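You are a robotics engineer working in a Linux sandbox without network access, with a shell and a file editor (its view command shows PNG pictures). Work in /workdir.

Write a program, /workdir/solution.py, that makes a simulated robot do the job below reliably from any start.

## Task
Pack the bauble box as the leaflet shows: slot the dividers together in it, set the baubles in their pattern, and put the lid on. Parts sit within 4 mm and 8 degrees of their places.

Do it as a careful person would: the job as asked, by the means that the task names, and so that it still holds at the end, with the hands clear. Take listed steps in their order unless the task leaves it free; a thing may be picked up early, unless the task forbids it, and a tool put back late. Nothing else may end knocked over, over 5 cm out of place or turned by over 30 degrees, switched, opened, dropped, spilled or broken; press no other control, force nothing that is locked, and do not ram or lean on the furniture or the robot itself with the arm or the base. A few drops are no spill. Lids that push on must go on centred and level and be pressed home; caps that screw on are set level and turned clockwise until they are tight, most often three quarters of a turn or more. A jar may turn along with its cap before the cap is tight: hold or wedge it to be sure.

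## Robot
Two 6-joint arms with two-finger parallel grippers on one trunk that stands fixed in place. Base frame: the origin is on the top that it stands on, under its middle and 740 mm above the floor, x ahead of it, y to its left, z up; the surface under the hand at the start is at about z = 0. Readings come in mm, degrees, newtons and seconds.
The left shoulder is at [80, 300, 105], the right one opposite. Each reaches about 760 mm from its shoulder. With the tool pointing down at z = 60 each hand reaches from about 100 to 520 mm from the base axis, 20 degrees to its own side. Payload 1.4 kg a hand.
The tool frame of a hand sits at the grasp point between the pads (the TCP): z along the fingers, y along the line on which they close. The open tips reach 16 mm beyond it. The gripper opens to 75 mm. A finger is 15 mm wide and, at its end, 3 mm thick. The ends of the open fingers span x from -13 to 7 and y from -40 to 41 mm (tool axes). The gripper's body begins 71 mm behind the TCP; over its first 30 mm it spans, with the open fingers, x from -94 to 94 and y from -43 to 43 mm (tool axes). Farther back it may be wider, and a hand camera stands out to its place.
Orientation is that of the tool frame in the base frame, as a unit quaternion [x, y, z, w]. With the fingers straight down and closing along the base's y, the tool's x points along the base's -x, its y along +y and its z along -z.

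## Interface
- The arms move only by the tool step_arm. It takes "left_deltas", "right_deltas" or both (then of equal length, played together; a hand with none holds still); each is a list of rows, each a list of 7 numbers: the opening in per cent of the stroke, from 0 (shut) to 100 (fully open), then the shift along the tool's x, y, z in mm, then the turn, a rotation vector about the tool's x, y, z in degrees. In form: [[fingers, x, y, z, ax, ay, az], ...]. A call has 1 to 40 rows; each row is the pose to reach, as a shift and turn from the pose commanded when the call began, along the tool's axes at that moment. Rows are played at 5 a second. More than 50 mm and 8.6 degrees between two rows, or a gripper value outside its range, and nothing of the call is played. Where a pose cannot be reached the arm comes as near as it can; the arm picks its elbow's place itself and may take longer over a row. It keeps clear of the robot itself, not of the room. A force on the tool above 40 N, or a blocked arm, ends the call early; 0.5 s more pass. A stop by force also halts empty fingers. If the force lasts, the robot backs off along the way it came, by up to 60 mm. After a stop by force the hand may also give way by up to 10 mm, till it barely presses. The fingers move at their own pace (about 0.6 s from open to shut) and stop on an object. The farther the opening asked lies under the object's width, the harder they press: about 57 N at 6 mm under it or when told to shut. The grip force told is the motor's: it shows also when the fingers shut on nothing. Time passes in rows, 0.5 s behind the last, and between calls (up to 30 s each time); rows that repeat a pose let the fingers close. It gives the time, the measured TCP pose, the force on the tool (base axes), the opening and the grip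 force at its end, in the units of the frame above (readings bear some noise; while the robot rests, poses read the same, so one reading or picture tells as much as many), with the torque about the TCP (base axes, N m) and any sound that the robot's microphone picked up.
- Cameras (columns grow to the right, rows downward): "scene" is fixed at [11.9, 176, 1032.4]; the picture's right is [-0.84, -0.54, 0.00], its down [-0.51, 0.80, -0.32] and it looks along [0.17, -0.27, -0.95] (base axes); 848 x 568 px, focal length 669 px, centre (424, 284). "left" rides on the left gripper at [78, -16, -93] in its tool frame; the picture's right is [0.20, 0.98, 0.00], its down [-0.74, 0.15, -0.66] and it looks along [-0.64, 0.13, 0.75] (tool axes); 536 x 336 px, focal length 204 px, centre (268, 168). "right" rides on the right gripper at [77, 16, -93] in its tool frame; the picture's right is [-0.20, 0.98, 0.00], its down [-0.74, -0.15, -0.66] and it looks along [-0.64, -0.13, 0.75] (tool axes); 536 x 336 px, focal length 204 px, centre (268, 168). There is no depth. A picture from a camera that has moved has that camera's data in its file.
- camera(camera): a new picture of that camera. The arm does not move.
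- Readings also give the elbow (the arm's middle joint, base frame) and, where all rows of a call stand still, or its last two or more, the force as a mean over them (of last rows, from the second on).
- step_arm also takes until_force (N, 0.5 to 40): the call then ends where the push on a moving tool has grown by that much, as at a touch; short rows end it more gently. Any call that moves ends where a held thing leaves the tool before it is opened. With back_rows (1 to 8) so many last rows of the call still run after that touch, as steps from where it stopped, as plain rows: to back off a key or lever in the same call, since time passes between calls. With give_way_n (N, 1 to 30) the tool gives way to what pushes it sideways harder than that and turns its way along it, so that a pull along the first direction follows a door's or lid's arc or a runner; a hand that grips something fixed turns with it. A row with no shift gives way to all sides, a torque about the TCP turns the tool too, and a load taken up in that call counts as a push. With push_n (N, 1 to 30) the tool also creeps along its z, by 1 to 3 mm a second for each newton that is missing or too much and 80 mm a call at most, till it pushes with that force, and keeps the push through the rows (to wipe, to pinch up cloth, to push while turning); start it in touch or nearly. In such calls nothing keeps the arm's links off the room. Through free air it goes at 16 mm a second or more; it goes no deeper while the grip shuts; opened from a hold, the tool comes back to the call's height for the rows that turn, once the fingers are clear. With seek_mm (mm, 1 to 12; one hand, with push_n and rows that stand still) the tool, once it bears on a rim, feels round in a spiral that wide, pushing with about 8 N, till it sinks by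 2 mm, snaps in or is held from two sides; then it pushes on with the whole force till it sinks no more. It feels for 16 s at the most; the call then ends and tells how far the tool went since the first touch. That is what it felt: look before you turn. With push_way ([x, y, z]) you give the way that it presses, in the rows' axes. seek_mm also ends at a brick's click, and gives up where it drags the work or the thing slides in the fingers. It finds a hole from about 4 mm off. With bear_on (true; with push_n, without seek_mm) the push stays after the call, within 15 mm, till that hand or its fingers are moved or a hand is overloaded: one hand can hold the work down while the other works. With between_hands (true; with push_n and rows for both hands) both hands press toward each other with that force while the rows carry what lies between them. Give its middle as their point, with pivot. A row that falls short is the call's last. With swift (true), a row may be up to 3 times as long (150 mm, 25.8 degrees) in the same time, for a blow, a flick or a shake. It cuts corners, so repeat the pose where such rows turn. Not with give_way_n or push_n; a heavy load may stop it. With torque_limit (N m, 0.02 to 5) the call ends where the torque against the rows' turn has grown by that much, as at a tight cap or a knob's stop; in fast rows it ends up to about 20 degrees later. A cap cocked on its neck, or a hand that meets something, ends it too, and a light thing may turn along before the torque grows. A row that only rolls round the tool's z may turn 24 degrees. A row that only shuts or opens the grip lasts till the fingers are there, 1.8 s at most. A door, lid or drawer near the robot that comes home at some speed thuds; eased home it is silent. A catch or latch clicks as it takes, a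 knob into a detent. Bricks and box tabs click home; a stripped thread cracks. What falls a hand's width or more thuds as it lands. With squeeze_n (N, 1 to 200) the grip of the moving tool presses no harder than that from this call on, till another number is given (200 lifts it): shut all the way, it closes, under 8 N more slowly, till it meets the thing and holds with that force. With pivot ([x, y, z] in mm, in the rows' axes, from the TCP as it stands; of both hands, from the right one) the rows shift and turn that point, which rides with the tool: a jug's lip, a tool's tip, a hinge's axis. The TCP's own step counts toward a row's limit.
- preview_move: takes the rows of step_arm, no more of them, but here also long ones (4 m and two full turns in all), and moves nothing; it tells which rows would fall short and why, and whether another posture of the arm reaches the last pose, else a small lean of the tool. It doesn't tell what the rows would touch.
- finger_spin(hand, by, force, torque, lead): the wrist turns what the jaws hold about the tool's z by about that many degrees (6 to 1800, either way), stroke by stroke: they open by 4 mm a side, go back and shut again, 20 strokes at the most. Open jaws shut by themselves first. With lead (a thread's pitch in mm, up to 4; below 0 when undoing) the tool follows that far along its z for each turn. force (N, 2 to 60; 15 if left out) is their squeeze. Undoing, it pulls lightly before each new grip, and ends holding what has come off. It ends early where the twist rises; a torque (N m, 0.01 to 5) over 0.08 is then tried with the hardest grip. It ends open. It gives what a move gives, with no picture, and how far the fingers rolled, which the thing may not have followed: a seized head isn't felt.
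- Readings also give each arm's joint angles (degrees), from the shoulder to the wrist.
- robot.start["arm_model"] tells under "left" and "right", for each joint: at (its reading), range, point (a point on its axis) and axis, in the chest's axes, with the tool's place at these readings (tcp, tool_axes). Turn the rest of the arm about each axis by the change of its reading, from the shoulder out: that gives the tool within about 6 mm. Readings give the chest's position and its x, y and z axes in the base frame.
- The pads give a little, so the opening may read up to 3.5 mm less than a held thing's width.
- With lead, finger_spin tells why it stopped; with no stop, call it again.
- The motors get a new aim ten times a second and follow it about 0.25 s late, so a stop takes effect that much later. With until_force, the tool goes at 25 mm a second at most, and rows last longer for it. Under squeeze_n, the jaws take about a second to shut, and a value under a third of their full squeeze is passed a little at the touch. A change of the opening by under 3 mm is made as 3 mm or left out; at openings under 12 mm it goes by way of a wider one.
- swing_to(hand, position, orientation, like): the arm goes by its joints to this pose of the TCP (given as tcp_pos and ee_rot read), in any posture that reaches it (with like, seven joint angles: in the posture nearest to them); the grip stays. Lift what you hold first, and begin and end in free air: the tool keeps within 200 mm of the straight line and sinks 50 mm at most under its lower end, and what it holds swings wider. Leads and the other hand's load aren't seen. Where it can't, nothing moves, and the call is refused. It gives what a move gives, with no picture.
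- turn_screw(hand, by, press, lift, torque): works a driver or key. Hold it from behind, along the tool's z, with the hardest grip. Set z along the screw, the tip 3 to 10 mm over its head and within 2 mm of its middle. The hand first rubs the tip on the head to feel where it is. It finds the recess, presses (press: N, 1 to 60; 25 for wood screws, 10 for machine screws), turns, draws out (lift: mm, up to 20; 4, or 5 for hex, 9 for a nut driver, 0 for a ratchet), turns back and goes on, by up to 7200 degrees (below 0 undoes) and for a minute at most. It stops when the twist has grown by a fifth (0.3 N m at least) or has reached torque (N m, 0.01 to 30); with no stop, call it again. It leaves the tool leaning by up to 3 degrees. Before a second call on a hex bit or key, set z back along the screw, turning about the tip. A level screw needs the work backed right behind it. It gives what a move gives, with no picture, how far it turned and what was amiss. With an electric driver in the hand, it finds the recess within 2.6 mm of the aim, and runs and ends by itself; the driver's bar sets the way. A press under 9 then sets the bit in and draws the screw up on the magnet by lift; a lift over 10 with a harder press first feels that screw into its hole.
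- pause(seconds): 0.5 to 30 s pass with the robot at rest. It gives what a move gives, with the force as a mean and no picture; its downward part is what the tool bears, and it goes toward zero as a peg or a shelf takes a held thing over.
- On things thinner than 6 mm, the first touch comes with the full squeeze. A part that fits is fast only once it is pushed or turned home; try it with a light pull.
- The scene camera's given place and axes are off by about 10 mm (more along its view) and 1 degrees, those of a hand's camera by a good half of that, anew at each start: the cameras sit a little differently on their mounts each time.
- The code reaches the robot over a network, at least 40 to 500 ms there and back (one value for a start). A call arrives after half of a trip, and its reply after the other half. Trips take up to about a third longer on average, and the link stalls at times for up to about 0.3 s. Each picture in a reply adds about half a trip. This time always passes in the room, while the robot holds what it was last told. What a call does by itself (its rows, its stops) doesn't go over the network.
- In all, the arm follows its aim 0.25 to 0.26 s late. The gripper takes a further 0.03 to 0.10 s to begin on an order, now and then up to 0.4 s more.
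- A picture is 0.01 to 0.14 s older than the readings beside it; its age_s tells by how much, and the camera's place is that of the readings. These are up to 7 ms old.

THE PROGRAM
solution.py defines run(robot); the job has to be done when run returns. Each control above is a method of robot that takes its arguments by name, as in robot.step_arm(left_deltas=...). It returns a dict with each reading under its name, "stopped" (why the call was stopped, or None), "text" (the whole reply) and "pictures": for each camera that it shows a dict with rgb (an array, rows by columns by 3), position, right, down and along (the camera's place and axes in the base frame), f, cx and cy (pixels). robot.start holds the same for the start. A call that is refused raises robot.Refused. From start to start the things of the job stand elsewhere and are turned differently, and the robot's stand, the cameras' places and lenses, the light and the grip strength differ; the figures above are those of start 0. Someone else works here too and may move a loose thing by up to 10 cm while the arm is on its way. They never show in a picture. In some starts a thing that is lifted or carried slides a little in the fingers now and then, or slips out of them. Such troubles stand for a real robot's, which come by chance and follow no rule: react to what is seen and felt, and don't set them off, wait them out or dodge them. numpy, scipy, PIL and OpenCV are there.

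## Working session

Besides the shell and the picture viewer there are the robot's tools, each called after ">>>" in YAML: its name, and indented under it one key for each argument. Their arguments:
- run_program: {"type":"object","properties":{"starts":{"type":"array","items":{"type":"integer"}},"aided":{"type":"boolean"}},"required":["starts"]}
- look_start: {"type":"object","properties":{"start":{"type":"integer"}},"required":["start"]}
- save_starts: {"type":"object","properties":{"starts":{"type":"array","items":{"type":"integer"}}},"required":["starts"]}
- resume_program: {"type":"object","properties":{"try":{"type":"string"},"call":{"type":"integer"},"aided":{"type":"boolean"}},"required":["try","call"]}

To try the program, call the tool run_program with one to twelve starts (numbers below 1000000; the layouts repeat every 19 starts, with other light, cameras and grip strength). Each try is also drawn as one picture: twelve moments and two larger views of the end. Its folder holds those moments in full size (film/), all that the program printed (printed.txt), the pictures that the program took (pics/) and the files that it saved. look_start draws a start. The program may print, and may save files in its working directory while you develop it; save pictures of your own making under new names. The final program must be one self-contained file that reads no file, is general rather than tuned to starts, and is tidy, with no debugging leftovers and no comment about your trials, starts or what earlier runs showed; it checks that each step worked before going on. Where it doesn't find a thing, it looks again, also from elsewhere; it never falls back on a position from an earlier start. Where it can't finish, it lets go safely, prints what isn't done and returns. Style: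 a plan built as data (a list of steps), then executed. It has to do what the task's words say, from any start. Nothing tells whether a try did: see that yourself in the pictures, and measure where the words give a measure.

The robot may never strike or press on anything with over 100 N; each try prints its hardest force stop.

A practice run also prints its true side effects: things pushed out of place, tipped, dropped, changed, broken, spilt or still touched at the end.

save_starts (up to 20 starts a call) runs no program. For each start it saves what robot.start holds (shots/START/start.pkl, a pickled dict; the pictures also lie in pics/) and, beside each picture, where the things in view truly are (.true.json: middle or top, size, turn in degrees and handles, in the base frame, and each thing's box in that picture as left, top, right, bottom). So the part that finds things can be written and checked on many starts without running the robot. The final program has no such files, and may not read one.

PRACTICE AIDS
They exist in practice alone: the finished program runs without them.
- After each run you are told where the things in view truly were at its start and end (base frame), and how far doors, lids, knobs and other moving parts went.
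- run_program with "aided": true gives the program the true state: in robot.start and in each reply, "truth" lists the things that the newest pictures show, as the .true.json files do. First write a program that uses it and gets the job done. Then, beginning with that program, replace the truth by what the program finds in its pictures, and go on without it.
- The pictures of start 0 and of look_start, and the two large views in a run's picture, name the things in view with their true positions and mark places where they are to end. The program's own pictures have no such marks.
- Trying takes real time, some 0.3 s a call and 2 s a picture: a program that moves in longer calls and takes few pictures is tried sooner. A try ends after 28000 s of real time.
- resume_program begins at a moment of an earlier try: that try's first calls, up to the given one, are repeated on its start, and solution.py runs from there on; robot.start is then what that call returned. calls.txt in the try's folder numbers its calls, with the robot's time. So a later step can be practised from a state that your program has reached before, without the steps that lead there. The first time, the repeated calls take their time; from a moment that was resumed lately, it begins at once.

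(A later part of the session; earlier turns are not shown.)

```bash
cd /workdir && cat src/tips.py src/calib.py src/bauble.py src/divider.py src/lid.py
```

```text
def find_tip(view, guess):
    """Pixel of the end of the dark finger that lies near the guess, or None."""
    x0, y0 = int(guess[0]) - 45, int(guess[1]) - 45
    patch = cv2.resize(view.grey[y0:y0 + 90, x0:x0 + 90], None, fx=4, fy=4, interpolation=cv2.INTER_CUBIC)
    black = cv2.resize(view.shade("black")[y0:y0 + 90, x0:x0 + 90], None, fx=4, fy=4) > 0.5
    count, labels, stats, _ = cv2.connectedComponentsWithStats(black.astype(np.uint8))
    rooted = [k for k in range(1, count) if stats[k, 1] + stats[k, 3] == len(labels) and stats[k, 1] > 8]
    if not rooted:
        return None
    finger = labels == max(rooted, key=lambda k: stats[k, 3])
    row = int(np.argmax(finger.any(axis=1)))
    column = int(np.mean(np.nonzero(finger[row])[0]))
    if row < 20 or row > 325 or not 30 < column < 330:
        return None
    near = patch[row - 20:row + 28, column - 28:column + 28]
    behind, dark = near[:8], np.percentile(near[-12:], 10)
    if behind.std() > 0.06 * view.level or behind.mean() < dark + 0.35 * view.level:
        return None
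    inside = near < (behind.mean() + dark) / 2
    top = int(np.argmax(inside.any(axis=1)))
    across = np.nonzero(inside[min(top + 6, len(inside) - 1)])[0]
    if not 6 <= len(across) <= 36:
        return None
    return np.array([x0 + (column - 28 + across.mean() + 0.5) / 4 - 0.5, y0 + (row - 20 + top) / 4 - 0.5])


FINGER_END = np.array([5.7, 1.7, 16.0])


class Errors:
    """How an arm truly stands for its readings; the values may be a stack of guesses."""

    SPREAD = np.r_[[0.8, 1.0, 1.0, 2.5, 2.0, 2.0], [0.5] * 3, [6.0] * 3, 0.4, 0.6, 15.0, 8.0, 6.0, 0.06, 0.25]
    PLAY = 0.17

    def __init__(self, values, motors, given_mount):
        self.values, self.motors = values, motors
        turn = rx(values[..., 6]) @ ry(values[..., 7]) @ rz(values[..., 8])
        self.mount = frame(given_mount[:3, :3] @ turn, given_mount[:3, 3] + values[..., 9:12])
        turn = rx(values[..., 12]) @ ry(values[..., 13] - 1.1)
        self.stand = frame(turn, motors.base + values[..., 14:17]) @ frame(None, -motors.base)

    def offsets(self, q, slack=0.0):
        """True minus read joint angles: a constant part, the links' flex under their weight and the gears' play."""
        q2, q3, q4, q5 = np.moveaxis(np.radians(q)[..., 1:5], -1, 0)
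        tilt, none = np.sin(q2 + q3 + q4), 0.0 * q2
        flex = np.stack([none, 0.4 + 0.32 * np.sin(q2), 0.9 * np.sin(q2 + q3 - 0.25) - 0.5,
                         0.35 * tilt + 0.15 * np.tanh(tilt / 0.1), 0.7 * np.cos(q5), none], axis=-1)
        play = (self.PLAY + self.values[..., 17:18]) * slack * np.eye(6)[0]
        return self.values[..., :6] + (1.0 + self.values[..., 18:19]) * flex + play

    def tool(self, read, slack=0.0):
        return self.stand @ self.motors.tool(read + self.offsets(read, slack))


class Calibration:
    """Least squares for both arms' errors, from their fingertips and from views of the box."""

    COUNT = len(Errors.SPREAD)

    def __init__(self):
        self.spread = np.tile(Errors.SPREAD, 2)
        self.values, self.prior = np.zeros(2 * self.COUNT), np.zeros(2 * self.COUNT)
        self.sightings, self.cost, self.arms = [], 0.0, []

    def slots(self, arm):
        return np.arange(self.COUNT) + (0 if arm.side == "left" else self.COUNT)

    def enrol(self, arm):
        """Straight ahead of its shoulder, an arm's readings tell the tool's place well."""
        self.arms.append(arm)
        places = [arm.motors.base + offset for offset in ([200, 0, -55], [390, 0, -55], [300, 0, 35])]
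        reads = [arm.motors.solve(frame(DOWN, place)) for place in places]

        def misses_of(values):
            errors = arm.errors_for(values)
            return np.hstack([errors.tool(read)[:, :3, 3] - place for read, place in zip(reads, places)]) / 1.6

        self.add(self.slots(arm), misses_of, np.inf)

    def add(self, slots, misses_of, gate):
        """Takes in a sighting, given as a function from values to scaled misses, if it goes with the others."""
        sightings, values = self.sightings + [(slots, misses_of)], self.values.copy()
        for _ in range(4):
            total, pull = np.diag(self.spread ** -2.0), (values - self.prior) / self.spread ** 2
            cost = (values - self.prior) @ pull
            for where, function in sightings:
                miss = function(values[where] + np.vstack([np.zeros(len(where)), 0.01 * np.eye(len(where))]))
                slope = (miss[1:] - miss[0]) / 0.01
                total[np.ix_(where, where)] += slope @ slope.T
                pull[where] += slope @ miss[0]
                cost += miss[0] @ miss[0]
            step = np.linalg.solve(total, pull)
            values, cost = values - step, cost - step @ pull
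            if np.abs(step).max() < 0.3:
                break
        if cost - self.cost > gate:
            return False
        self.sightings, self.values, self.cost, self.covariance = sightings, values, cost, np.linalg.inv(total)
        for arm in self.arms:
            arm.correct(values[self.slots(arm)])
        return True

    def see_tips(self, arm, view):
        """Learns the camera's mount from the fingertips in a picture; gives how many it took."""
        taken, centre, f = 0, view.centre, view.f
        for side in (-1, 1):
            end = (FINGER_END + [0, arm.opening / 2, 0]) * [1, side, 1]
            pixel = find_tip(view, view.pixels(apply(inverse(arm.mount), end)))

            def misses_of(values, end=end, pixel=pixel):
                seen = apply(inverse(arm.errors_for(values).mount), end)
                return (centre + f * seen[:, :2] / seen[:, 2:] - pixel) / 0.5

            taken += pixel is not None and self.add(self.slots(arm), misses_of, 20.0)
        return taken

    def see_box(self, arm, fit):
        """Learns from a view of the box. A view that doesn't go with the last ones counts as a moved box."""
        back, turn = inverse(fit.pose), fit.pose[:3, :3].T
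        carry = np.block([[turn, np.zeros((3, 3))], [np.radians(np.cross(back[:3, 3], turn.T).T), turn]])
        noise = fit.covariance + carry @ np.diag([0.14] * 3 + [0.45] * 3) ** 2 @ carry.T
        scale, read, slack, yaw = np.linalg.inv(np.linalg.cholesky(noise)), arm.read, arm.slack, yaw_of(fit.place)

        def misses_of(values):
            errors = arm.errors_for(values[:, :-3])
            box = frame(rz(yaw + wrap(values[:, -1] - yaw, 90.0)), np.c_[values[:, -3:-1], np.zeros(len(values))])
            change = back @ inverse(errors.tool(read, slack) @ errors.mount) @ box
            turns = np.degrees(change[:, [2, 0, 1], [1, 2, 0]] - change[:, [1, 2, 0], [2, 0, 1]]) / 2
            return np.c_[turns, change[:, :3, 3]] @ scale.T

        count = len(self.values)
        if count > 2 * self.COUNT and self.add(np.r_[self.slots(arm), count - 3:count], misses_of, 30.0):
            return True
        self.values, self.prior = (np.r_[old, fit.place[:2, 3], yaw] for old in (self.values, self.prior))
        self.spread = np.r_[self.spread, 200.0, 200.0, 40.0]
        if not self.add(np.r_[self.slots(arm), count:count + 3], misses_of, 20.0):
            self.values, self.prior, self.spread = self.values[:count], self.prior[:count], self.spread[:count]
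        return False


BALL, CAP_MIDDLE, CAP_RIMS = 18.0, 21.5, ((23.5, 4.5, 2.4), (18.0, 5.0, 1.6))
ON_TABLE, IN_DIMPLE, IN_BOX = 18.0, 30.0, 22.0
LOOKS = {"silver": 18.8, "gold": 18.5, "red": 18.3}


class Sphere:
    """A ball's outline fitted in a picture. Its centre comes from the outline's size, weighed against a known height."""

    def __init__(self, view, guess, colour, reach=0.4, height=None, hidden=None):
        self.view, self.colour, radius = view, colour, LOOKS[colour]
        seen = apply(inverse(view.pose), guess)
        way, size = unit(seen), radius / np.sqrt(max(seen @ seen - radius ** 2, 1.0))
        ring = rz(np.arange(0.0, 360.0, 6.0))[:, :2, 0]
        for span in (reach, 0.12):
            axes = turn_onto(way)
            pixel = way[2] ** 1.5 / (view.f * size)
            span = max(span, 2.5 * pixel)
            steps = np.linspace(1 - span, 1 + span, 2 * int(span / max(0.5 * pixel, 0.012)) + 1)
            strength, sight = self.edges(axes, size, ring, steps, pixel)
            if hidden is not None:
                sight = sight & ~hidden(guess + (radius + 0.5) * ring @ (view.pose[:3, :3] @ axes).T[:2])
                strength = strength * sight[:, None]
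            shift, grown, on_edge = self.circle(strength, ring, steps, span, pixel)
            way, size = unit(axes @ np.r_[size * shift, 1.0]), size * grown
        self.sight, self.support = sight.mean(), on_edge.sum() / max(sight.sum(), 1)
        self.ray, distance = view.pose[:3, :3] @ way, radius * np.sqrt(1 + size ** -2.0)
        self.doubt = distance * np.hypot(0.25 * pixel, 0.006) / max(self.sight * self.support, 0.1)
        self.free = view.pose[:3, 3] + distance * self.ray
        self.centre = self.free if height is None else self.at_height(height)
        inner = np.c_[size * np.vstack([0.45 * ring, 0.75 * ring]), np.ones(2 * len(ring))]
        pixels = view.pixels(inner @ turn_onto(way).T)
        clear = view.clear(pixels)
        self.filled = sample(view.shade(colour), pixels)[clear].sum() / max(clear.sum(), 30)

    def edges(self, axes, size, ring, steps, pixel):
        """Strength of the outline along each spoke, and which spokes are in sight."""
        def spots(radii):
            flat = size * ring[:, None, :] * radii[None, :, None]
            return self.view.pixels(np.concatenate([flat, np.ones_like(flat[..., :1])], axis=2) @ axes.T)

        view, inner, outer = self.view, spots(steps - 0.8 * pixel), spots(steps + 0.8 * pixel)
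        change = (sample(view.soft, outer) - sample(view.soft, inner)) / view.level
        mirror = self.colour == "silver"
        strength = np.linalg.norm(change - (0.2 if mirror else 0.7) * change.mean(axis=2, keepdims=True), axis=2)
        shade = view.shade(self.colour)
        within, beyond = sample(shade, spots(steps - 2.5 * pixel)), sample(shade, spots(steps + 2.5 * pixel))
        strength *= 1.0 - 0.7 * beyond if mirror else (1.0 + within - beyond) * (0.3 + 0.7 * np.minimum(2 * within, 1.0))
        sight = view.clear(outer)
        return strength * sight, sight[:, len(steps) // 2]

    @staticmethod
    def circle(strength, ring, steps, span, pixel):
        """The circle that runs along most edges: its shift and size, and the spokes that bear it out."""
        index, pitch = np.arange(len(ring)), steps[1] - steps[0]
        tries = grid(*[np.linspace(-0.75, 0.75, 11) * span] * 2, np.linspace(-0.4, 0.4, 7) * span).T
        basis = np.c_[ring, np.ones(len(ring))]
        width = 2 * int(0.075 * span / pitch) + 1
        votes = cv2.dilate(np.minimum(strength, 0.2).astype(np.float32), np.ones((1, width), np.uint8))
        spots = np.rint((tries @ basis.T + span) / pitch).astype(int)
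        total = (votes[index, np.clip(spots, 0, len(steps) - 1)] * (spots >= 0) * (spots < len(steps))).sum(axis=1)
        best = tries[np.argmax(total * (1 - 0.1 * np.sum(tries ** 2, axis=1) / span ** 2))]
        for window in (max(0.2 * span, 1.5 * pixel), 1.5 * pixel, 1.2 * pixel):
            near = np.abs(steps - 1 - (basis @ best)[:, None]) <= window + pitch
            peak = np.clip(np.argmax(strength * near, axis=1), 1, len(steps) - 2)
            before, top, after = (strength[index, peak + k] for k in (-1, 0, 1))
            found = steps[peak] - 1 + 0.5 * pitch * np.clip((after - before) / (2 * top - before - after + 1e-6), -1, 1)
            good = (top > 0.04) & (top >= before) & (top >= after)
            for _ in range(3):
                weight = good * np.minimum(top, 0.2) / (1 + ((found - basis @ best) / (0.5 * window)) ** 2) ** 2
                best = best + np.linalg.solve(basis.T @ (basis * weight[:, None]) + 0.01 * np.eye(3),
                                              basis.T @ (weight * (found - basis @ best)))
        return best[:2], 1 + best[2], good & (np.abs(found - basis @ best) < max(0.7 * pixel, 0.025))

    def at_height(self, z, doubt=1.0):
        along = (z - self.free[2]) / min(self.ray[2], -0.05)
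        return self.free + self.ray * along * self.doubt ** 2 / (self.doubt ** 2 + (doubt / self.ray[2]) ** 2)

    def sound(self, low=ON_TABLE, high=IN_DIMPLE):
        """Whether this looks like a bauble that rests between these heights."""
        slack = 4.0 + 3.0 * self.doubt * abs(self.ray[2])
        return (self.sight > 0.45 and self.support > 0.55 and self.filled > 0.5
                and low - slack < self.free[2] < high + slack)


def find_spheres(view, colour, allowed=None):
    """All baubles of a colour in a picture, within the allowed cells of the map."""
    laid, sight = view.from_above(view.shade(colour), 24.0)
    distance = CELL * np.hypot(*np.meshgrid(*[np.arange(-12, 13)] * 2))
    disc, ring = np.float32(distance < 15), np.float32(np.abs(distance - 31) < 4)
    score = cv2.filter2D(laid, -1, disc / disc.sum() - 0.7 * ring / ring.sum())
    score, found = score if allowed is None else score * allowed, []
    for _ in range(16):
        cell = np.unravel_index(np.argmax(score), score.shape)
        if score[cell] < 0.38:
            break
        score[np.linalg.norm(MAP - MAP[cell], axis=2) < 22] = 0.0
        sphere = Sphere(view, np.r_[MAP[cell], 24.0], colour)
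        if sphere.sound() and all(angle_between(sphere.ray, other.ray) > 1.5 for other in found):
            found.append(sphere)
    return found


def cap_axes(count=6000):
    """Evenly spread ways that the cap of a resting bauble can point."""
    z = np.linspace(1.0, -0.58, count)
    return rz(137.508 * np.arange(count))[:, :, 0] * np.sqrt(1 - z ** 2)[:, None] + z[:, None] * UP


CAP_AXES = cap_axes()


def blurred(image, width):
    return cv2.GaussianBlur(np.float32(image), (0, 0), width)


def fine_detail(light, where):
    """How much sharp detail that runs in no one direction lies around each pixel; highlights and edges have little."""
    sharp = blurred(light, 1.0)
    for _ in range(2):
        sharp = sharp - blurred(sharp, 1.7)
    down, right = np.gradient(sharp)
    mean, directed = blurred((down ** 2 + right ** 2) * where, 5.0), (down + 1j * right) ** 2 * where
    return np.sqrt(np.maximum(mean - 1.1 * np.hypot(blurred(directed.real, 5.0), blurred(directed.imag, 5.0)), 0.0))


def cap_evidence(sphere, reach=34.0):
    """How much the picture speaks for a cap at each of CAP_AXES: by its colour or detail, and by its two rims."""
    view, seen = sphere.view, apply(inverse(sphere.view.pose), sphere.centre)
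    distance, axes = np.linalg.norm(seen), turn_onto(seen)
    spots = np.stack(np.meshgrid(*[np.arange(-34.0, 34.1, 0.5)] * 2), axis=2)
    pixels = view.pixels(np.dstack([spots, np.full(spots.shape[:2], distance)]) @ axes.T)
    sight = cv2.erode(np.float32(view.clear(pixels)), np.ones((7, 7), np.uint8)) * (np.linalg.norm(spots, axis=2) < reach)
    beyond = np.linalg.norm(spots, axis=2) - LOOKS[sphere.colour]
    yellow, warm = -sample(view.blue, pixels), sample(view.warm, pixels)
    light, golden = np.log(sample(view.grey, pixels) + 20.0), ramp(-warm, -0.8, -0.55) * ramp(warm, -0.2, -0.05)
    if sphere.colour == "gold":
        detail = fine_detail(light, sight * ramp(yellow, 0.25, 0.45) * golden)
        front = 1.3 * (detail / max(detail[beyond < 7.0].max(), 0.007)) ** 2 - 0.3 * blurred(sight, 6.0)
        back = front * ramp(beyond, -3.0, 1.0)
    else:
        inner = ramp(yellow, *((0.15, 0.35) if sphere.colour == "red" else (0.25, 0.5))) * golden
        ground = np.percentile(yellow[np.abs(beyond - 10.0) < 3.0], 70)
        outer = ramp(yellow - max(ground, 0.1), 0.1, 0.35) * golden * (beyond > 1.0)
        lone = 1.0 - ramp(cv2.filter2D(np.float32(outer * (beyond > 9.5)), -1, disc(24)), 0.03, 0.12)
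        outer = (1.6 * outer * lone - 0.15 * (beyond > 1.0)) * sight
        front, back = (cv2.filter2D(np.float32(part), -1, disc(12))
                       for part in (outer + (1.7 * inner - 0.6) * sight * (beyond <= 1.0), outer))

    def at(image, points):
        return sample(np.float32(image), (points[..., :2] * distance / (distance + points[..., 2:]) + 34.0) * 2.0)

    ways = CAP_AXES @ view.pose[:3, :3] @ axes
    facing = ramp(-ways[:, 2], -0.25, 0.15)
    evidence = facing * at(front, CAP_MIDDLE * ways) + (1.0 - facing) * at(back, CAP_MIDDLE * ways)
    across = unit(np.cross(ways, [0.0, 1.0, 0.001]))
    ring = rz(np.arange(0.0, 360.0, 18.0))[:, :2, 0] @ np.stack([across, np.cross(ways, across)], axis=1)
    along = np.exp(2j * np.angle(np.cross(ways[:, None], ring) @ [1, 1j, 0]))
    down, right = np.gradient(blurred(light, 0.7) - blurred(light, 3.0))
    runs = (down - 1j * right) ** 2 / (down ** 2 + right ** 2 + 0.02 ** 2) * sight
    rims = sum(weight * (at(blurred(part(runs), 0.8), height * ways[:, None] + radius * ring) * part(along)).mean(axis=1)
               for height, radius, weight in CAP_RIMS for part in (np.real, np.imag))
    return evidence + rims * ramp(-ways[:, 2], 0.3, 0.6) * ramp(evidence, 0.0, 0.4)


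def disc(radius):
    shape = cv2.getStructuringElement(cv2.MORPH_ELLIPSE, (2 * radius + 1,) * 2).astype(np.float32)
    return shape / shape.sum()


def best_axis(evidence):
    top = evidence.max()
    near = CAP_AXES @ CAP_AXES[np.argmax(evidence)] > 0.9
    return unit(np.maximum(evidence - top + 0.1 * max(top, 0.1), 0.0) * near @ CAP_AXES)


DIMPLE = 14.0


def empty_dimple(view, guess):
    """The centre of a bauble in the dimple near the guess, if that is seen and is empty; else None."""
    spots = guess[:2] + np.stack(np.meshgrid(*[np.arange(-30.0, 31.0)] * 2, indexing="ij"), axis=2)
    pixels = view.project(np.dstack([spots, np.full(spots.shape[:2], BOARD_TOP)]))
    light = cv2.GaussianBlur(np.log(sample(view.grey, pixels) + 20.0), (0, 0), 0.8)
    wood = np.float32(sample(view.shade("wood"), pixels) * view.clear(pixels))
    slope = np.gradient(light)[0] + 1j * np.gradient(light)[1]
    doubled = slope ** 2 / (np.abs(slope) ** 2 + 0.012 ** 2)
    offsets = np.arange(-17, 18)[:, None] + 1j * np.arange(-17, 18)
    ring = np.maximum(1.0 - np.abs(np.abs(offsets) - DIMPLE) / 1.8, 0.0)
    ring = ring / ring.sum() * np.exp(2j * np.angle(offsets))
    score = sum(cv2.filter2D(np.float32(part(doubled)), -1, np.float32(part(ring))) for part in (np.real, np.imag))
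    score *= (cv2.filter2D(wood, -1, disc(17)) > 0.8) & (np.linalg.norm(spots - guess[:2], axis=2) < 6)
    return np.r_[spots[score == score.max()][0], IN_DIMPLE] if score.max() > 0.22 else None


def occupant(view, centre, hidden):
    """The colour of the bauble in a cell of the box, if the picture shows one there."""
    pixels = view.project(centre + grid(range(-9, 10, 2), range(-9, 10, 2), (0,)).T)
    sight = view.clear(pixels) & ~hidden(view.on_plane(pixels, BOX_FLOOR + 0.5))
    if sight.mean() < 0.8:
        return None
    for colour in ("red", "gold"):
        if sample(view.shade(colour), pixels)[sight].mean() > 0.5:
            return colour
    return "silver" if np.log(sample(view.top, pixels)[sight] + 10.0).std() > 0.22 else None


DIVIDER_HALF, DIVIDER_HEIGHT, DIVIDER_THICK = 68.5, 40.0, 1.5
BOARD_TOP, GROOVE_FLOOR = 16.0, 6.0


def divider_edges(colour, low):
    """The outline of the face toward the camera, down to the given height, as a function of the pose."""
    def edges(pose):
        eye = inverse(pose)[:3, 3]
        y, found = DIVIDER_THICK * np.sign(eye[1]), []
        whole = [(-DIVIDER_HALF + 3, DIVIDER_HALF - 3)]
        parts = [(-DIVIDER_HALF + 3, -LANE - 5), (-LANE + 5, LANE - 5), (LANE + 5, DIVIDER_HALF - 3)]
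        for side in (-1, 1):
            ends = [[side * DIVIDER_HALF, y, z] for z in (low + 3.5, DIVIDER_HEIGHT - 2)]
            found.append(Edge(*ends, [side, 0, 0], colour, -1, spacing=1.5))
        for z, out, spans in ((DIVIDER_HEIGHT, 1, parts if colour == "red" else whole),
                              (low, -1, whole if colour == "red" else parts)):
            found += [Edge([a, y, z], [b, y, z], [0, 0, out], colour, -1) for a, b in spans]
        return found

    return edges


def fit_standing_divider(view, guess, colour, reaches=(8, 4, 2), spread=12.0):
    """A divider that stands in its groove near the guess, or None."""
    fit = Fit(view, inverse(view.pose) @ guess, divider_edges(colour, BOARD_TOP - GROOVE_FLOOR),
              [1.0, 0.4, spread / 2, spread, spread, 1.0], reaches, view.covered())
    upright = angle_between(fit.place[:3, 2], UP) < 6 and abs(fit.place[2, 3] - GROOVE_FLOOR) < 4
    return fit if upright and fit.support > 0.5 and fit.hits.sum() > 25 and fit.hits[:2].max() >= 2 else None


def find_dividers(view, colour, allowed):
    """All standing dividers of a colour that show most of a face, with at least one end."""
    (low, low_sight), (high, high_sight) = (view.from_above(view.shade(colour), z) for z in (21.0, 41.0))
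    ridge = np.prod([cv2.dilate(part, np.ones((2, 2), np.uint8)) for part in (low, high)], axis=0) * allowed
    if (ridge > 0.3).sum() < 20:
        return []
    window = tuple(slice(max(cells.min() - 20, 0), cells.max() + 21) for cells in np.nonzero(ridge > 0.3))
    evidence = np.float32((ridge - 0.3) * low_sight * high_sight)[window]
    spots = CELL * np.stack(np.meshgrid(*[np.arange(-28, 29)] * 2, indexing="ij"), axis=2)
    yaws, scores, places = np.arange(0.0, 180.0, 3.0), [], MAP[window]
    for yaw in yaws:
        along, across = np.moveaxis(np.abs(spots @ rz(yaw)[:2, :2]), 2, 0)
        line = np.maximum(1 - across / CELL, 0.0) * ((along < DIVIDER_HALF) * 2.0 - (along < DIVIDER_HALF + 15))
        line = np.float32(line / line[line > 0].sum())
        scores.append(cv2.filter2D(evidence, -1, line, borderType=cv2.BORDER_CONSTANT))
    best, turns, found = np.max(scores, axis=0), np.argmax(scores, axis=0), []
    for _ in range(5):
        cell = np.unravel_index(np.argmax(best), best.shape)
        if best[cell] < 0.25:
            break
        guess = flat_pose(*places[cell], GROOVE_FLOOR, yaws[turns[cell]])
        best[(np.abs((places - places[cell]) @ guess[:2, :2]) < [110, 20]).all(axis=2)] = 0.0
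        fit = fit_standing_divider(view, guess, colour)
        if fit is not None and fit.support > 0.75 and fit.hits[:2].max() >= 4 and (fit.hits >= fit.looked / 3).all():
            found.append(fit)
    return found


def fit_held_divider(view, in_hand, colour, spread, reaches=(6, 3, 2)):
    """The held divider in the tool frame, starting from where it was, or None if it isn't seen there."""
    to_camera = inverse(view.pose) @ view.tool
    fit = Fit(view, to_camera @ in_hand, divider_edges(colour, 0.0), spread, reaches, view.covered())
    return (inverse(to_camera) @ fit.pose, fit) if fit.support > 0.45 and fit.hits[:2].max() >= 2 else (None, fit)


LID_HALF, LID_WINDOW, LID_TOP, RIBBON = 75.5, 61.5, 19.0, 5.0
KNOB, KNOB_HEIGHT, LID_SEAT = 12.0, 30.0, 37.0


def lid_edges(pose):
    """The lid's outline, its window and its ribbon, as the camera has them."""
    edges = []
    for turn in map(rz, (0, 90, 180, 270)):
        eye = inverse(pose)[:3, 3] @ turn
        low = 0.0 if eye[0] > LID_HALF else LID_TOP
        deep = LID_TOP if eye[0] > LID_WINDOW else LID_TOP - 2.0
        for side in (-1, 1):
            for x, z, end, out in ((LID_HALF, low, 71, 1), (LID_WINDOW, deep, 55, -1)):
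                a, b, way = np.array([[x, side * 10, z], [x, side * end, z], [out, 0, 0]]) @ turn.T
                edges.append(Edge(a, b, way, "pink", 1))
            a, b, way = np.array([[28, side * RIBBON, LID_TOP], [72, side * RIBBON, LID_TOP], [0, side, 0]]) @ turn.T
            edges.append(Edge(a, b, way, "red", -1, 0.5))
    return edges


def fit_lid(view, guess, spread=(6, 6, 10, 20, 20, 10), reaches=(12, 6, 3, 2)):
    """The lid near a guess, or None."""
    fit = Fit(view, inverse(view.pose) @ guess, lid_edges, spread, reaches, view.covered())
    sides = fit.hits.reshape(4, 2, 3)[:, :, :2].sum(axis=(1, 2)) >= 10
    return fit if fit.support > 0.55 and fit.hits.sum() > 90 and sides.sum() >= 3 else None


def find_lid(view):
    """Searches the whole picture for the lid."""
    fits = [fit_lid(view, moved(square, -LID_TOP * UP))
            for z in (BOARD_TOP + LID_TOP, 60.0) for square in find_squares(view, view.shade("pink"), z, LID_HALF, 14.0, 2)]
    fits = [fit for fit in fits if fit is not None and -8 < fit.place[2, 3] < 70 and fit.place[2, 2] > 0.85]
    return max(fits, key=lambda fit: fit.hits.sum(), default=None)
```

```bash
cd /workdir && cat src/solids.py src/arm.py src/plan.py
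```

```text
class Solids:
    """Blocks with rounded edges, each a pose, half sizes and a radius, to keep clear of."""

    def __init__(self, items):
        poses, halves, radii = zip(*items)
        self.back, self.halves, self.radii = inverse(np.array(poses)), np.array(halves, float), np.array(radii, float)

    def gaps(self, points):
        """Distance from each point to the nearest solid."""
        flat = np.reshape(points, (-1, 3)).astype(np.float32)
        least = np.full(len(flat), np.inf, np.float32)
        low, high = flat.min(axis=0), flat.max(axis=0)
        for back, half, radius in zip(self.back, self.halves, self.radii):
            middle = np.maximum(np.abs(apply(back, (low + high) / 2)) - half, 0.0)
            if np.linalg.norm(middle) - radius > np.linalg.norm(high - low) / 2 + 110.0:
                continue
            x, y, z = np.abs(np.float32(back[:3, :3]) @ flat.T + np.float32(back[:3, 3:])) - np.float32(half)[:, None]
            outside = np.sqrt(np.maximum(x, 0) ** 2 + np.maximum(y, 0) ** 2 + np.maximum(z, 0) ** 2)
            least = np.minimum(least, outside + np.minimum(np.maximum(np.maximum(x, y), z), 0) - np.float32(radius))
        return least.reshape(np.shape(points)[:-1])


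def ball(centre, radius):
    return frame(None, centre), (0, 0, 0), radius


def rod(a, b, radius):
    a, b = np.asarray(a, float), np.asarray(b, float)
    return frame(turn_onto(b - a), (a + b) / 2), (0, 0, np.linalg.norm(b - a) / 2), radius


def block(pose, half, height):
    """A block that stands on the origin of its pose."""
    return pose @ frame(None, [0, 0, height / 2]), (half[0], half[1], height / 2), 0.0


def hand_balls(opening):
    """Balls (x, y, z, radius) in the tool frame that cover the hand: its body, then its fingers."""
    body = [[x, y, -80, 16] for x in (-80, -42, -5) for y in (-50, -17, 17, 50)]
    body += [[-44, 0, -118, 36], [-44, 0, -166, 44], [85, -12, -117, 24], [85, 12, -117, 24], [42, 0, -125, 16]]
    plate = [[4, 14, 2], [-2.5, 14, 2], [5, 7, 2], [-7.5, 7, 2], [5, -1, 2.5], [-13, -1, 2.5],
             [4, -10, 4], [-19, -10, 4], [4, -20, 5], [-27, -19, 5], [0, -32, 8], [-37, -28, 8],
             [-2, -52, 12], [-35, -50, 12], [-66, -50, 12]]
    fingers = [[x, side * (opening / 2 + radius - 0.5), z, radius] for x, z, radius in plate for side in (-1, 1)]
    return np.array(body, float), np.array(fingers, float)


class Failure(Exception):
    """A step didn't work out; it may be tried again."""


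class Arm:
    """One arm, moved in true joint angles: the calibration and the joints' friction are allowed for."""

    JOINT_PACE = np.array([7.0, 7.0, 8.0, 8.0, 8.0, 8.0])
    STIFFNESS = np.array([80.0, 80.0, 80.0, 40.0, 20.0, 20.0])

    def __init__(self, robot, side):
        self.robot, self.side, self.motors = robot, side, Chain(side)
        self.friction, self.sag = np.array([0.25, 0.65, 0.6, 0.3, 0.4, 0.3]), np.zeros(6)
        self.slack, self.read, self.held, self.fellow = 0.0, None, None, None
        self.take(robot.start)
        self.aim, self.grip = self.motors.tool(self.read), self.opening
        self.given_mount = inverse(self.aim) @ picture_pose(robot.start["pictures"][side])
        self.correct(np.zeros(len(Errors.SPREAD)))

    def errors_for(self, values):
        return Errors(values, self.motors, self.given_mount)

    def correct(self, values):
        self.errors = self.errors_for(values)
        self.chain, self.mount = Chain(self.side, self.errors.stand), self.errors.mount

    def take(self, reply):
        """Keeps the readings of a reply."""
        read = np.delete(reply[f"{self.side}_joint angles"], 2).astype(float)
        finer = self.motors.solve(frame(self.motors.tool(read)[:3, :3], reply[f"{self.side}_tcp_pos"]))
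        read = finer if np.abs(finer - read).max() < 0.3 else read
        if self.read is not None:
            self.slack = self.slack_after(self.slack, read[0] - self.read[0])
        self.read, self.opening = read, float(reply[f"{self.side}_opening"])
        self.force, self.stopped = np.array(reply[f"{self.side}_force"], float), reply.get("stopped")

    @staticmethod
    def slack_after(slack, turn):
        return float(np.clip(slack - turn / Errors.PLAY, -1.0, 1.0))

    def read_for(self, q, slack=0.0):
        """The readings at true joint angles."""
        return q - self.errors.offsets(q - self.errors.offsets(q), slack)

    @property
    def joints(self):
        return self.read + self.errors.offsets(self.read, self.slack)

    @property
    def pose(self):
        return self.chain.tool(self.joints)

    def margin(self, q):
        """How far true joint angles keep from the ends of their ranges."""
        read = self.read_for(q)
        return np.minimum(read - Chain.LOW, Chain.HIGH - read).min(axis=-1)

    def balls(self, opening, loaded=True):
        return np.vstack([*hand_balls(opening)] + ([self.held.balls()] if self.held and loaded else []))

    def clearance(self, q, solids, opening=None, loaded=True):
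        """Least gap of hand, load and forearm to the solids and to the arm's own upper part."""
        shoulder, elbow, hinge, tool = self.chain.links(q)
        balls = self.balls(self.opening if opening is None else opening, loaded)
        points = apply(tool, balls[:, :3])
        way = (elbow - shoulder)[..., None, :] / Chain.UPPER
        along = np.clip(np.sum((points - shoulder[..., None, :]) * way, axis=-1, keepdims=True), 0, Chain.UPPER)
        own = np.linalg.norm(points - shoulder[..., None, :] - along * way, axis=-1) - 42.0
        forearm = solids.gaps(np.stack([hinge, (hinge + elbow) / 2, elbow], axis=-2)) - [70.0, 45.0, 45.0]
        return np.minimum((np.minimum(solids.gaps(points), own) - balls[:, 3]).min(axis=-1), forearm.min(axis=-1))

    def solids(self, q=None):
        shoulder, elbow, hinge, tool = self.chain.links(self.joints if q is None else q)
        return [rod(shoulder, elbow, 45), rod(elbow, hinge, 50), rod(hinge, apply(tool, [-44, 0, -110]), 50),
                (tool @ frame(None, [3, 0, -60]), (90, 60, 65), 10.0)]

    def swing(self, q):
        """Goes to joint angles by the robot's own means, which also fixes the commanded pose."""
        read = self.read_for(q)
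        self.aim = self.motors.tool(read)
        self.take(self.robot.swing_to(
            hand=self.side, position=self.aim[:3, 3].tolist(), like=np.insert(read, 2, 0.0).tolist(),
            orientation=Rotation.from_matrix(self.aim[:3, :3]).as_quat().tolist()))

    def send(self, aims, **options):
        """Plays motor angles, a row each; false if the robot stopped."""
        poses, last = [], self.motors.solve(self.aim)
        for aim in aims:
            for count in itertools.count(1):
                part = self.motors.tool(np.linspace(last, aim, count + 1))
                steps = np.abs([np.linalg.norm(offset_from(a, b).reshape(2, 3), axis=1) for a, b in zip(part, part[1:])])
                if (steps < [8.5, 49.0]).all():
                    break
            poses, last = poses + list(part[1:]), aim
        while poses:
            steps = np.array([offset_from(self.aim, pose) for pose in poses[:40]])
            count = int(np.argmax(np.r_[np.linalg.norm(steps[:, :3], axis=1) > 165.0, True]))
            rows = np.c_[np.full(count, self.grip / 0.75), steps[:count, 3:], steps[:count, :3]]
            self.take(self.robot.step_arm(**{f"{self.side}_deltas": rows.tolist()}, **options))
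            if self.stopped:
                self.aim = self.motors.tool(self.read)
                return False
            self.aim, poses = poses[count - 1], poses[count:]
        return True

    def follow(self, path, free=True, **options):
        """Follows true joint angles, a row each. In free air it learns how far the joints trail."""
        aims, last, slack, way = [], self.joints, self.slack, np.zeros(6)
        start = last
        for q in path:
            way, slack = np.clip(way + (q - last) / 0.12, -1, 1), self.slack_after(slack, q[0] - last[0])
            aims.append(self.read_for(q, slack) + self.sag + self.friction * way)
            last = q
        done = self.send(aims, **options)
        if done and free:
            short = np.clip(last - self.joints, -0.5, 0.5) * (np.abs(last - start) > 1.0) * (np.abs(way) == 1.0)
            self.friction = np.clip(self.friction + 0.12 * short * way, 0.1, 1.6)
            self.sag = np.clip(self.sag + 0.12 * short, -1.0, 1.0)
        return done

    def line(self, *poses, pace=12.0, free=True, **options):
        """Moves the tool in straight lines through the poses, at about so many mm a row."""
        path, last = [], self.pose
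        for number, pose in enumerate(poses, 1):
            turn, shift = rotvec(last[:3, :3].T @ pose[:3, :3]), pose[:3, 3] - last[:3, 3]
            count = int(np.ceil(max(np.linalg.norm(shift), 2.5 * np.linalg.norm(turn), 0.1) / pace))
            for share in shares(count, number == len(poses)):
                path.append(self.chain.solve(frame(last[:3, :3] @ rot(turn * share), last[:3, 3] + shift * share)))
            last = pose
        if self.margin(np.array(path)).min() < -1.0:
            raise Failure("a straight move is out of reach")
        return self.follow(path, free, **options)

    def settle(self, pose, across=0.9, height=1.3, tries=3):
        """Corrects the tool's place until it is near enough to the pose."""
        for _ in range(tries):
            miss = pose[:3, 3] - self.pose[:3, 3]
            if np.hypot(miss[0], miss[1]) < across and abs(miss[2]) < height:
                return True
            self.follow([self.chain.solve(pose)], False)
        return False

    def route(self, goal, solids, room=18.0):
        """A way through the joints to the goal, bowed up or back as far as the solids ask for."""
        start = self.joints
        share = np.linspace(0, 1, 25)[:, None]
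        near = np.minimum(self.clearance(np.array([start, goal]), solids), room)
        wanted = np.minimum(np.minimum(near[0] + 150 * share, near[1] + 150 * (1 - share)), room)[:, 0] - 2.0
        bow = np.sin(np.pi / 2 * np.clip(np.minimum(share, 1 - share) / 0.3, 0, 1))
        best = None
        for lift, back in ((0, 0), (5, 0), (10, 4), (16, 6), (12, 14), (24, 10), (30, 26), (42, 24)):
            path = start + (goal - start) * (share ** 2 * (3 - 2 * share) if lift else share)
            path = path + bow * [0, -lift, back, 0, 0, 0]
            path[1:-1] += np.clip(self.read_for(path[1:-1]), Chain.LOW + 1, Chain.HIGH - 1) - self.read_for(path[1:-1])
            spare = (self.clearance(path, solids) - wanted).min()
            if best is None or spare > best[0]:
                best = spare, path
            if spare >= 0:
                break
        if best[0] < -12.0:
            raise Failure("no clear way for the arm")
        return best[1]

    def go(self, goal, solids, **options):
        """Moves through free air to a tool pose or to joint angles."""
        path = self.route(self.chain.solve(goal) if goal.ndim == 2 else goal, solids)
        tools = self.chain.tool(path)
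        steps = np.array([np.linalg.norm(offset_from(a, b).reshape(2, 3), axis=1) for a, b in zip(tools, tools[1:])])
        cost = np.maximum((steps / [7.8, 42.0]).max(axis=1), (np.abs(np.diff(path, axis=0)) / self.JOINT_PACE).max(axis=1))
        run = np.r_[0.0, np.cumsum(cost + 1e-6)]
        stops = run[-1] * shares(int(np.ceil(run[-1])), True)
        if not self.follow(np.column_stack([np.interp(stops, run, joint) for joint in path.T]), **options):
            raise Failure(f"the {self.side} arm stopped: {self.stopped}")
        if np.abs(path[-1] - self.joints).max() > 2.0:
            self.swing(path[-1])

    def set_grip(self, opening, rows=1, **options):
        """Opens or shuts the fingers while the arm keeps its place."""
        self.grip = opening
        return self.send([self.read + self.sag] * rows, **options)

    def yielding(self, force):
        """How far the motors' aims must lie beyond the joints for the tool to push with a force."""
        places = self.chain.tool(self.joints + np.vstack([np.zeros(6), 0.01 * np.eye(6)]))[:, :3, 3]
        return np.degrees(np.degrees((places[1:] - places[0]) / 10.0) @ force / self.STIFFNESS)

    def press(self, force, rows=2):
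        """Pushes down with about so many newtons, and eases off again."""
        here, beyond = self.read + self.sag, self.yielding(-force * UP)
        done = self.send([here + share * beyond for share in [0.25, 0.5, 0.75] + [1.0] * rows])
        lowest = self.pose
        self.send([self.read + self.sag + share * beyond for share in (0.5 * done, 0.0)])
        return lowest

    def look(self):
        view = View(self.robot.camera(camera=self.side)["pictures"][self.side])
        view.pose, view.tool, view.arm, view.state = self.pose @ self.mount, self.pose, self, (self.read, self.slack)
        view.other_joints = self.fellow.joints
        return view


def shares(count, ease):
    """Parts of a way for so many rows; eased, one more row slows down at the end."""
    if not ease:
        return np.arange(1, count + 1) / count
    return np.r_[np.arange(1, count) / count, 1.0 - 0.25 / count, 1.0]


ALL_BELOW = 64.0


def viewpoints(arm, target, solids, distances, rays, leans=(-20, 0, 20)):
    """Joint angles from which the camera has the target in view, with the way and the distance that it looks."""
    bearing = bearing_of(target - arm.chain.base)
    turn, pitch, lean, distance, ray = grid(range(-120, 121, 20), range(-20, 41, 10), leans, distances, rays)
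    axes = hand_turn(bearing + turn, pitch, lean)
    sight = np.c_[-np.sin(np.radians(ray)), 0 * ray, np.cos(np.radians(ray))]
    reach = arm.mount[:3, 3] + distance[:, None] * sight
    q = arm.chain.solve(frame(axes, target - (axes @ reach[..., None])[..., 0]))
    sight = (axes @ sight[..., None])[..., 0]
    keep = (arm.margin(q) > 3.0) & (angle_between(sight, -UP) < 62.0)
    if keep.any():
        keep[keep] = arm.clearance(q[keep], solids) > 8.0
    return q[keep], sight[keep], distance[keep]


def travel(start, q):
    """About how many seconds the way between joint angles takes."""
    turns = np.abs(q - start)
    return np.maximum((turns / Arm.JOINT_PACE).max(axis=-1), (turns[..., 0] + turns[..., 5]) / 10) / 5


def effort(arm, poses, lifts, solids, opening):
    """The cost of working at each tool pose, coming down on it from so far above; infinite where that can't be done."""
    flat, lifts = poses.reshape(-1, 4, 4), np.broadcast_to(lifts, poses.shape[:-2]).reshape(-1, 1)
    q = np.array([arm.chain.solve(moved(flat, share * lifts * UP)) for share in (0.0, 0.25, 1.0)])
    margin, cost = arm.margin(q).min(axis=0), np.full(len(flat), np.inf)
    keep = (margin > 1.5) & (flat[:, 2, 2] < -0.5) & (np.abs(flat[:, 2, 1]) < 0.5)
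    if keep.any():
        gap = arm.clearance(q[:, keep], solids, opening, loaded=False).min(axis=0)
        strain = np.abs(q[0, keep, 4] - 90) / 15 + np.abs(q[0, keep, 5]) / 60 + 8 * ramp(-q[0, keep, 2], -70, -28) ** 2
        cost[keep] = np.where(gap > 0.0, 8 * ramp(-margin[keep], -10, 0) ** 2 + 20 * ramp(-gap, -7, 0) ** 2 + strain
                              + 12 * np.abs(flat[keep, 2, 1]), np.inf)
    return cost.reshape(poses.shape[:-2])
```

```bash
cd /workdir && cat src/things.py
```

```text
Jaws = collections.namedtuple("Jaws", "open release squeeze least most")


class Thing:
    """A part of the job at the pose where it was last seen. A hold is a tool pose in the part's own frame."""

    def __init__(self, colour, pose, doubt=0.0):
        self.colour, self.pose, self.doubt, self.failures = colour, pose, doubt, 0
        self.name = f"the {colour} {self.NAME}"

    @property
    def place(self):
        return self.pose[:3, 3]

    def merge(self, other):
        """Takes in another sighting of the same part; true if it has moved."""
        shifted = np.linalg.norm(other.place - self.place) > 3.0 + 2.0 * (self.doubt + other.doubt)
        if shifted or other.doubt < 1.3 * self.doubt:
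            self.pose, self.doubt = other.pose, other.doubt
        return shifted

    def lay(self, pose):
        self.pose, self.doubt = pose, 3.0

    def lift(self, pose):
        """How far the part has to rise from a pose to pass over everything."""
        return ALL_BELOW + 4.0 - (apply(pose, self.COVER[:, :3])[..., 2] - self.COVER[:, 3]).min(axis=-1)

    def missing(self, view, solids):
        """Whether the picture shows its place without it."""
        spots, eye = apply(self.pose, self.SPOTS), view.pose[:3, 3]
        pixels = view.project(spots)
        sight = view.clear(pixels) & (solids.gaps(np.linspace(spots, eye, 60)[1:]) > 0).all(axis=0)
        if np.linalg.norm(self.place - eye) > 400 or sight.mean() < 0.6:
            return False
        return sample(cv2.dilate(view.shade(self.colour), np.ones((5, 5), np.uint8)), pixels)[sight].mean() < 0.15

    def sights(self):
        return -UP[None]

    def sure(self):
        return True

    def clamped(self, in_hand):
        return in_hand


class Divider(Thing):
    NAME, JAWS, DISTANCES = "divider", Jaws(30.0, 14.0, 200, 0.6, 6.0), (190, 230, 280)
    SAME = frame(rz([0.0, 180.0]))
    COVER = np.array([[x, 0, z, 6] for x in np.linspace(-63, 63, 7) for z in (6, 34)], float)
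    CORNERS = grid((-DIVIDER_HALF, DIVIDER_HALF), (-DIVIDER_THICK, DIVIDER_THICK), (0, DIVIDER_HEIGHT)).T
    SPOTS = grid((-55, -40, -8, 8, 40, 55), (0,), (24, 34)).T

    @classmethod
    def find(cls, world, view, colour):
        return [cls(colour, levelled(fit.place, GROOVE_FLOOR), np.linalg.norm(fit.pose[:3, 3]) / 200)
                for fit in find_dividers(view, colour, world.open_ground(view))]

    @staticmethod
    def solids(pose):
        return [block(pose, (DIVIDER_HALF, DIVIDER_THICK), DIVIDER_HEIGHT)]

    def sights(self):
        return np.array([unit(side * 0.75 * self.pose[:3, 1] - UP) for side in (-1, 1)])

    def edge_on(self, view):
        return abs(unit(apply(inverse(self.pose), view.pose[:3, 3]))[1]) < 0.3

    def missing(self, view, solids):
        return not self.edge_on(view) and super().missing(view, solids)

    def refit(self, world, view):
        """Measures the part anew in a close picture; false if that fails."""
        if self.edge_on(view):
            return False
        fit = fit_standing_divider(view, self.pose, self.colour, (5, 3, 2), 5.0)
        if fit is not None:
            self.pose = levelled(fit.place, GROOVE_FLOOR)
        return fit is not None

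    @staticmethod
    def holds():
        """Holds by the top edge, and their costs: the camera should have the near end in sight."""
        pitch, along = grid(range(-25, 51, 5), range(-12, 13, 4))
        turn = hand_turn(0 * pitch, pitch)
        holds = frame(turn, np.c_[along, 0 * along, 23 + 0 * along] - turn @ [1.0, 0.0, 16.0])
        near_end = apply(inverse(holds), [-DIVIDER_HALF, 0, 25])[:, 0]
        return holds, np.abs(pitch - 8) / 8 + 5 * ramp(near_end, 58, 72)

    def clamped(self, in_hand):
        """The pads lay a flat part into their own plane."""
        normal = in_hand[:3, 1]
        onto = np.array([0.0, np.sign(normal[1]), 0.0])
        return frame(rot(unit(np.cross(normal, onto)) * angle_between(normal, onto)) @ in_hand[:3, :3],
                     in_hand[:3, 3] * [1, 0, 1])

    def in_hand(self, view, guess):
        """The held part in the tool frame, as the hand's picture has it."""
        self.seen, self.fit = fit_held_divider(view, guess, self.colour, [0.5, 6.0, 0.4, 6.0, 0.4, 3.0])
        slid = self.seen is not None and (np.abs(offset_from(guess, self.seen)[[1, 3, 5]]) > [3.0, 2.5, 4.5]).any()
        return self.clamped(self.seen) if slid and (view.tool @ guess)[2, 3] > BOARD_TOP else guess

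    @staticmethod
    def set_in(arm, put):
        return slide_home(arm, put, 55.0, (43.0, 29.0, 12.0, 0.0), 7.0)

    def sits(self, world, place):
        """Whether its top edge runs where it should; the guides and notches leave it free only in height."""
        self.pose = place
        view, box = world.look_at_box(apply(place, DIVIDER_HEIGHT * UP), (200, 240, 290), self.sights())
        top = [edge for edge in divider_edges(self.colour, 0.0)(inverse(view.pose) @ box @ place) if edge.out[2] > 0]
        fit = Fit(view, inverse(view.pose) @ box @ place, top, [0.1, 4.0, 0.1, 0.1, 0.1, 8.0], (9, 4, 2), view.covered())
        ends = apply(inverse(box @ place) @ fit.place, np.outer([-1, 1], [60 if self.colour == "red" else LANE, 0, 0]))[:, 2]
        self.pose, self.report = fit.place, (ends, fit.support)
        return fit.support > 0.5 and np.abs(ends).max() < 3.5


class Bauble(Thing):
    NAME, JAWS, DISTANCES = "bauble", Jaws(22.0, 18.0, 12, 5.0, 13.0), (150, 175, 200, 240, 290)
    SAME = frame(rz(np.arange(0.0, 360.0, 10.0)))
    COVER = np.array([[0, 0, 0, BALL]], float)
    CORNERS = (BALL + 1) * unit(grid(*[(-1, -0.4, 0.4, 1)] * 3).T)
    SPOTS = grid(*[(-7, 7)] * 3).T

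    def __init__(self, colour, pose, doubt):
        super().__init__(colour, pose, doubt)
        self.evidence = np.zeros(len(CAP_AXES))

    @classmethod
    def find(cls, world, view, colour):
        return [cls(colour, frame(None, sphere.centre), sphere.doubt / 2)
                for sphere in find_spheres(view, colour, world.open_ground(view)) if world.rested(sphere)]

    @property
    def axis(self):
        return self.pose[:3, 2]

    def merge(self, other):
        turn, shifted = self.pose[:3, :3], super().merge(other)
        self.pose = frame(turn, self.place)
        if shifted:
            self.lay(other.pose)
        return shifted

    def lay(self, pose):
        super().lay(pose)
        self.evidence = np.zeros(len(CAP_AXES))

    @staticmethod
    def solids(pose):
        return [ball(pose[:3, 3], BALL), ball(apply(pose, 19.5 * UP), 6.0)]

    @property
    def tilt(self):
        return angle_between(self.axis, UP)

    def sights(self):
        """From above at first; then toward the cap, which can be placed well only against the ball."""
        return -unit(1.1 * UP + self.axis)[None]

    def refit(self, world, view):
        """Measures its place, and adds to the evidence on where its cap points."""
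        sphere, boxed = Sphere(view, self.place, self.colour, 0.3, hidden=world.hider(view)), world.in_box(self.place)
        self.sound = sphere.sound(ON_TABLE, BOARD_TOP + BALL), round(sphere.sight, 2), round(sphere.support, 2), round(float(sphere.filled), 2)
        if world.rested(sphere):
            self.merge(Bauble(self.colour, frame(None, sphere.centre), sphere.doubt / 2))
        elif boxed and not self.missing(view, world.around(self)):
            sphere.centre = self.place
        else:
            return False
        if not boxed or angle_between(sphere.ray, -UP) < 30.0:
            self.evidence = self.evidence + cap_evidence(sphere, 24.0 if boxed else 34.0)
        axis = best_axis(self.evidence) if self.evidence.any() else self.axis
        upright = angle_between(axis, UP) < (5.0 if world.rest_height(self.place) == IN_DIMPLE else 15.0)
        self.pose, self.doubt = frame(turn_onto(UP if upright else axis), sphere.centre), sphere.doubt / 2
        return True

    def sure(self):
        return self.evidence.max() > 1.7

    @staticmethod
    def holds():
        """Holds by the cap, with the fingers' corners down on the ball, and their costs."""
        pitch = np.arange(10.0, 56.0, 5.0)
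        back = np.interp(pitch, [0, 10, 22, 35, 45, 55], [5.1, 4.5, 2.7, 0.6, -0.8, -2.0])
        turn = hand_turn(0 * pitch, pitch)
        holds = frame(turn, np.c_[-back, 0 * back, 17.0 + 0 * back] - turn @ (FINGER_END * [1, 0, 1]))
        return holds, ((pitch - 20) / 12) ** 2

    def in_hand(self, view, guess):
        centre = apply(view.tool, guess[:3, 3])
        sphere = Sphere(view, centre, self.colour, 0.3)
        if sphere.support < 0.5 or sphere.filled < 0.5:
            return guess
        along = (centre - sphere.free) @ sphere.ray * sphere.doubt ** 2 / (sphere.doubt ** 2 + 1.0)
        return frame(guess[:3, :3], apply(inverse(view.tool), sphere.free + along * sphere.ray))

    @staticmethod
    def set_in(arm, put):
        return come_down(arm, moved(put, 1.0 * UP), 42.0, 10.0)

    def sits(self, world, place):
        """Whether its cap stands up over the middle of its cell."""
        evidence, earlier = 0.0, []
        for _ in range(3):
            view, box = world.look_at_box(place[:3, 3], self.DISTANCES, earlier=earlier)
            earlier.append(view.sight)
            self.lay(box @ place)
            sphere = Sphere(view, self.place, self.colour)
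            sphere.centre = self.place
            evidence = evidence + cap_evidence(sphere, 16.0)
            self.report = angle_between(best_axis(evidence), UP), evidence.max()
            if evidence.max() > 1.5 and CAP_MIDDLE * np.linalg.norm(best_axis(evidence)[:2]) < 3.8:
                return True
        return False


class Lid(Thing):
    NAME, JAWS, DISTANCES = "lid", Jaws(44.0, 36.0, 40, 18.0, 27.0), (220, 260, 310)
    SAME = frame(rz([0.0, 90.0, 180.0, 270.0]))
    COVER = np.array([[x, y, 10, 10] for x in np.linspace(-67, 67, 5) for y in np.linspace(-67, 67, 5)], float)
    CORNERS = KNOB_HEIGHT * UP + KNOB * grid(*[(-1, 1)] * 3).T
    SPOTS = apply(SAME, [[68, y, LID_TOP] for y in (-50, -25, 25, 50)]).reshape(-1, 3)

    @classmethod
    def find(cls, world, view, colour):
        fit = find_lid(view)
        return [] if fit is None else [cls(colour, fit.place, np.linalg.norm(fit.pose[:3, 3]) / 200)]

    @staticmethod
    def solids(pose):
        return [block(pose, (LID_HALF, LID_HALF), LID_TOP), ball(apply(pose, KNOB_HEIGHT * UP), KNOB)]

    def refit(self, world, view):
        fit = fit_lid(view, self.pose, (4, 4, 6, 10, 10, 6))
        if fit is not None:
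            self.pose = fit.place
        return fit is not None

    @staticmethod
    def holds():
        """Holds by the knob, and their costs."""
        heading, pitch = grid(range(0, 90, 10), range(0, 41, 5))
        turn = hand_turn(heading, pitch)
        return frame(turn, KNOB_HEIGHT * UP - turn @ [0.0, 0.0, 8.0]), pitch / 6

    def in_hand(self, view, guess):
        fit = fit_lid(view, view.tool @ guess, (6, 6, 6, 5, 5, 5))
        return guess if fit is None else inverse(view.tool) @ fit.place

    @staticmethod
    def set_in(arm, put):
        return slide_home(arm, put, 22.0, (10.0,), 22.0)

    def sits(self, world, place):
        """Whether it lies level, as deep as it goes."""
        self.pose, earlier = world.box @ place, []
        for _ in range(3):
            view = world.look_at(apply(self.pose, LID_TOP * UP), self.DISTANCES, earlier=earlier)
            earlier.append(view.sight)
            if self.refit(world, view):
                corners = apply(self.pose @ self.SAME, [LID_HALF, LID_HALF, 0.0])[:, 2] - place[2, 3]
                self.report = corners
                return np.abs(corners).max() < 3.5
        return False
```

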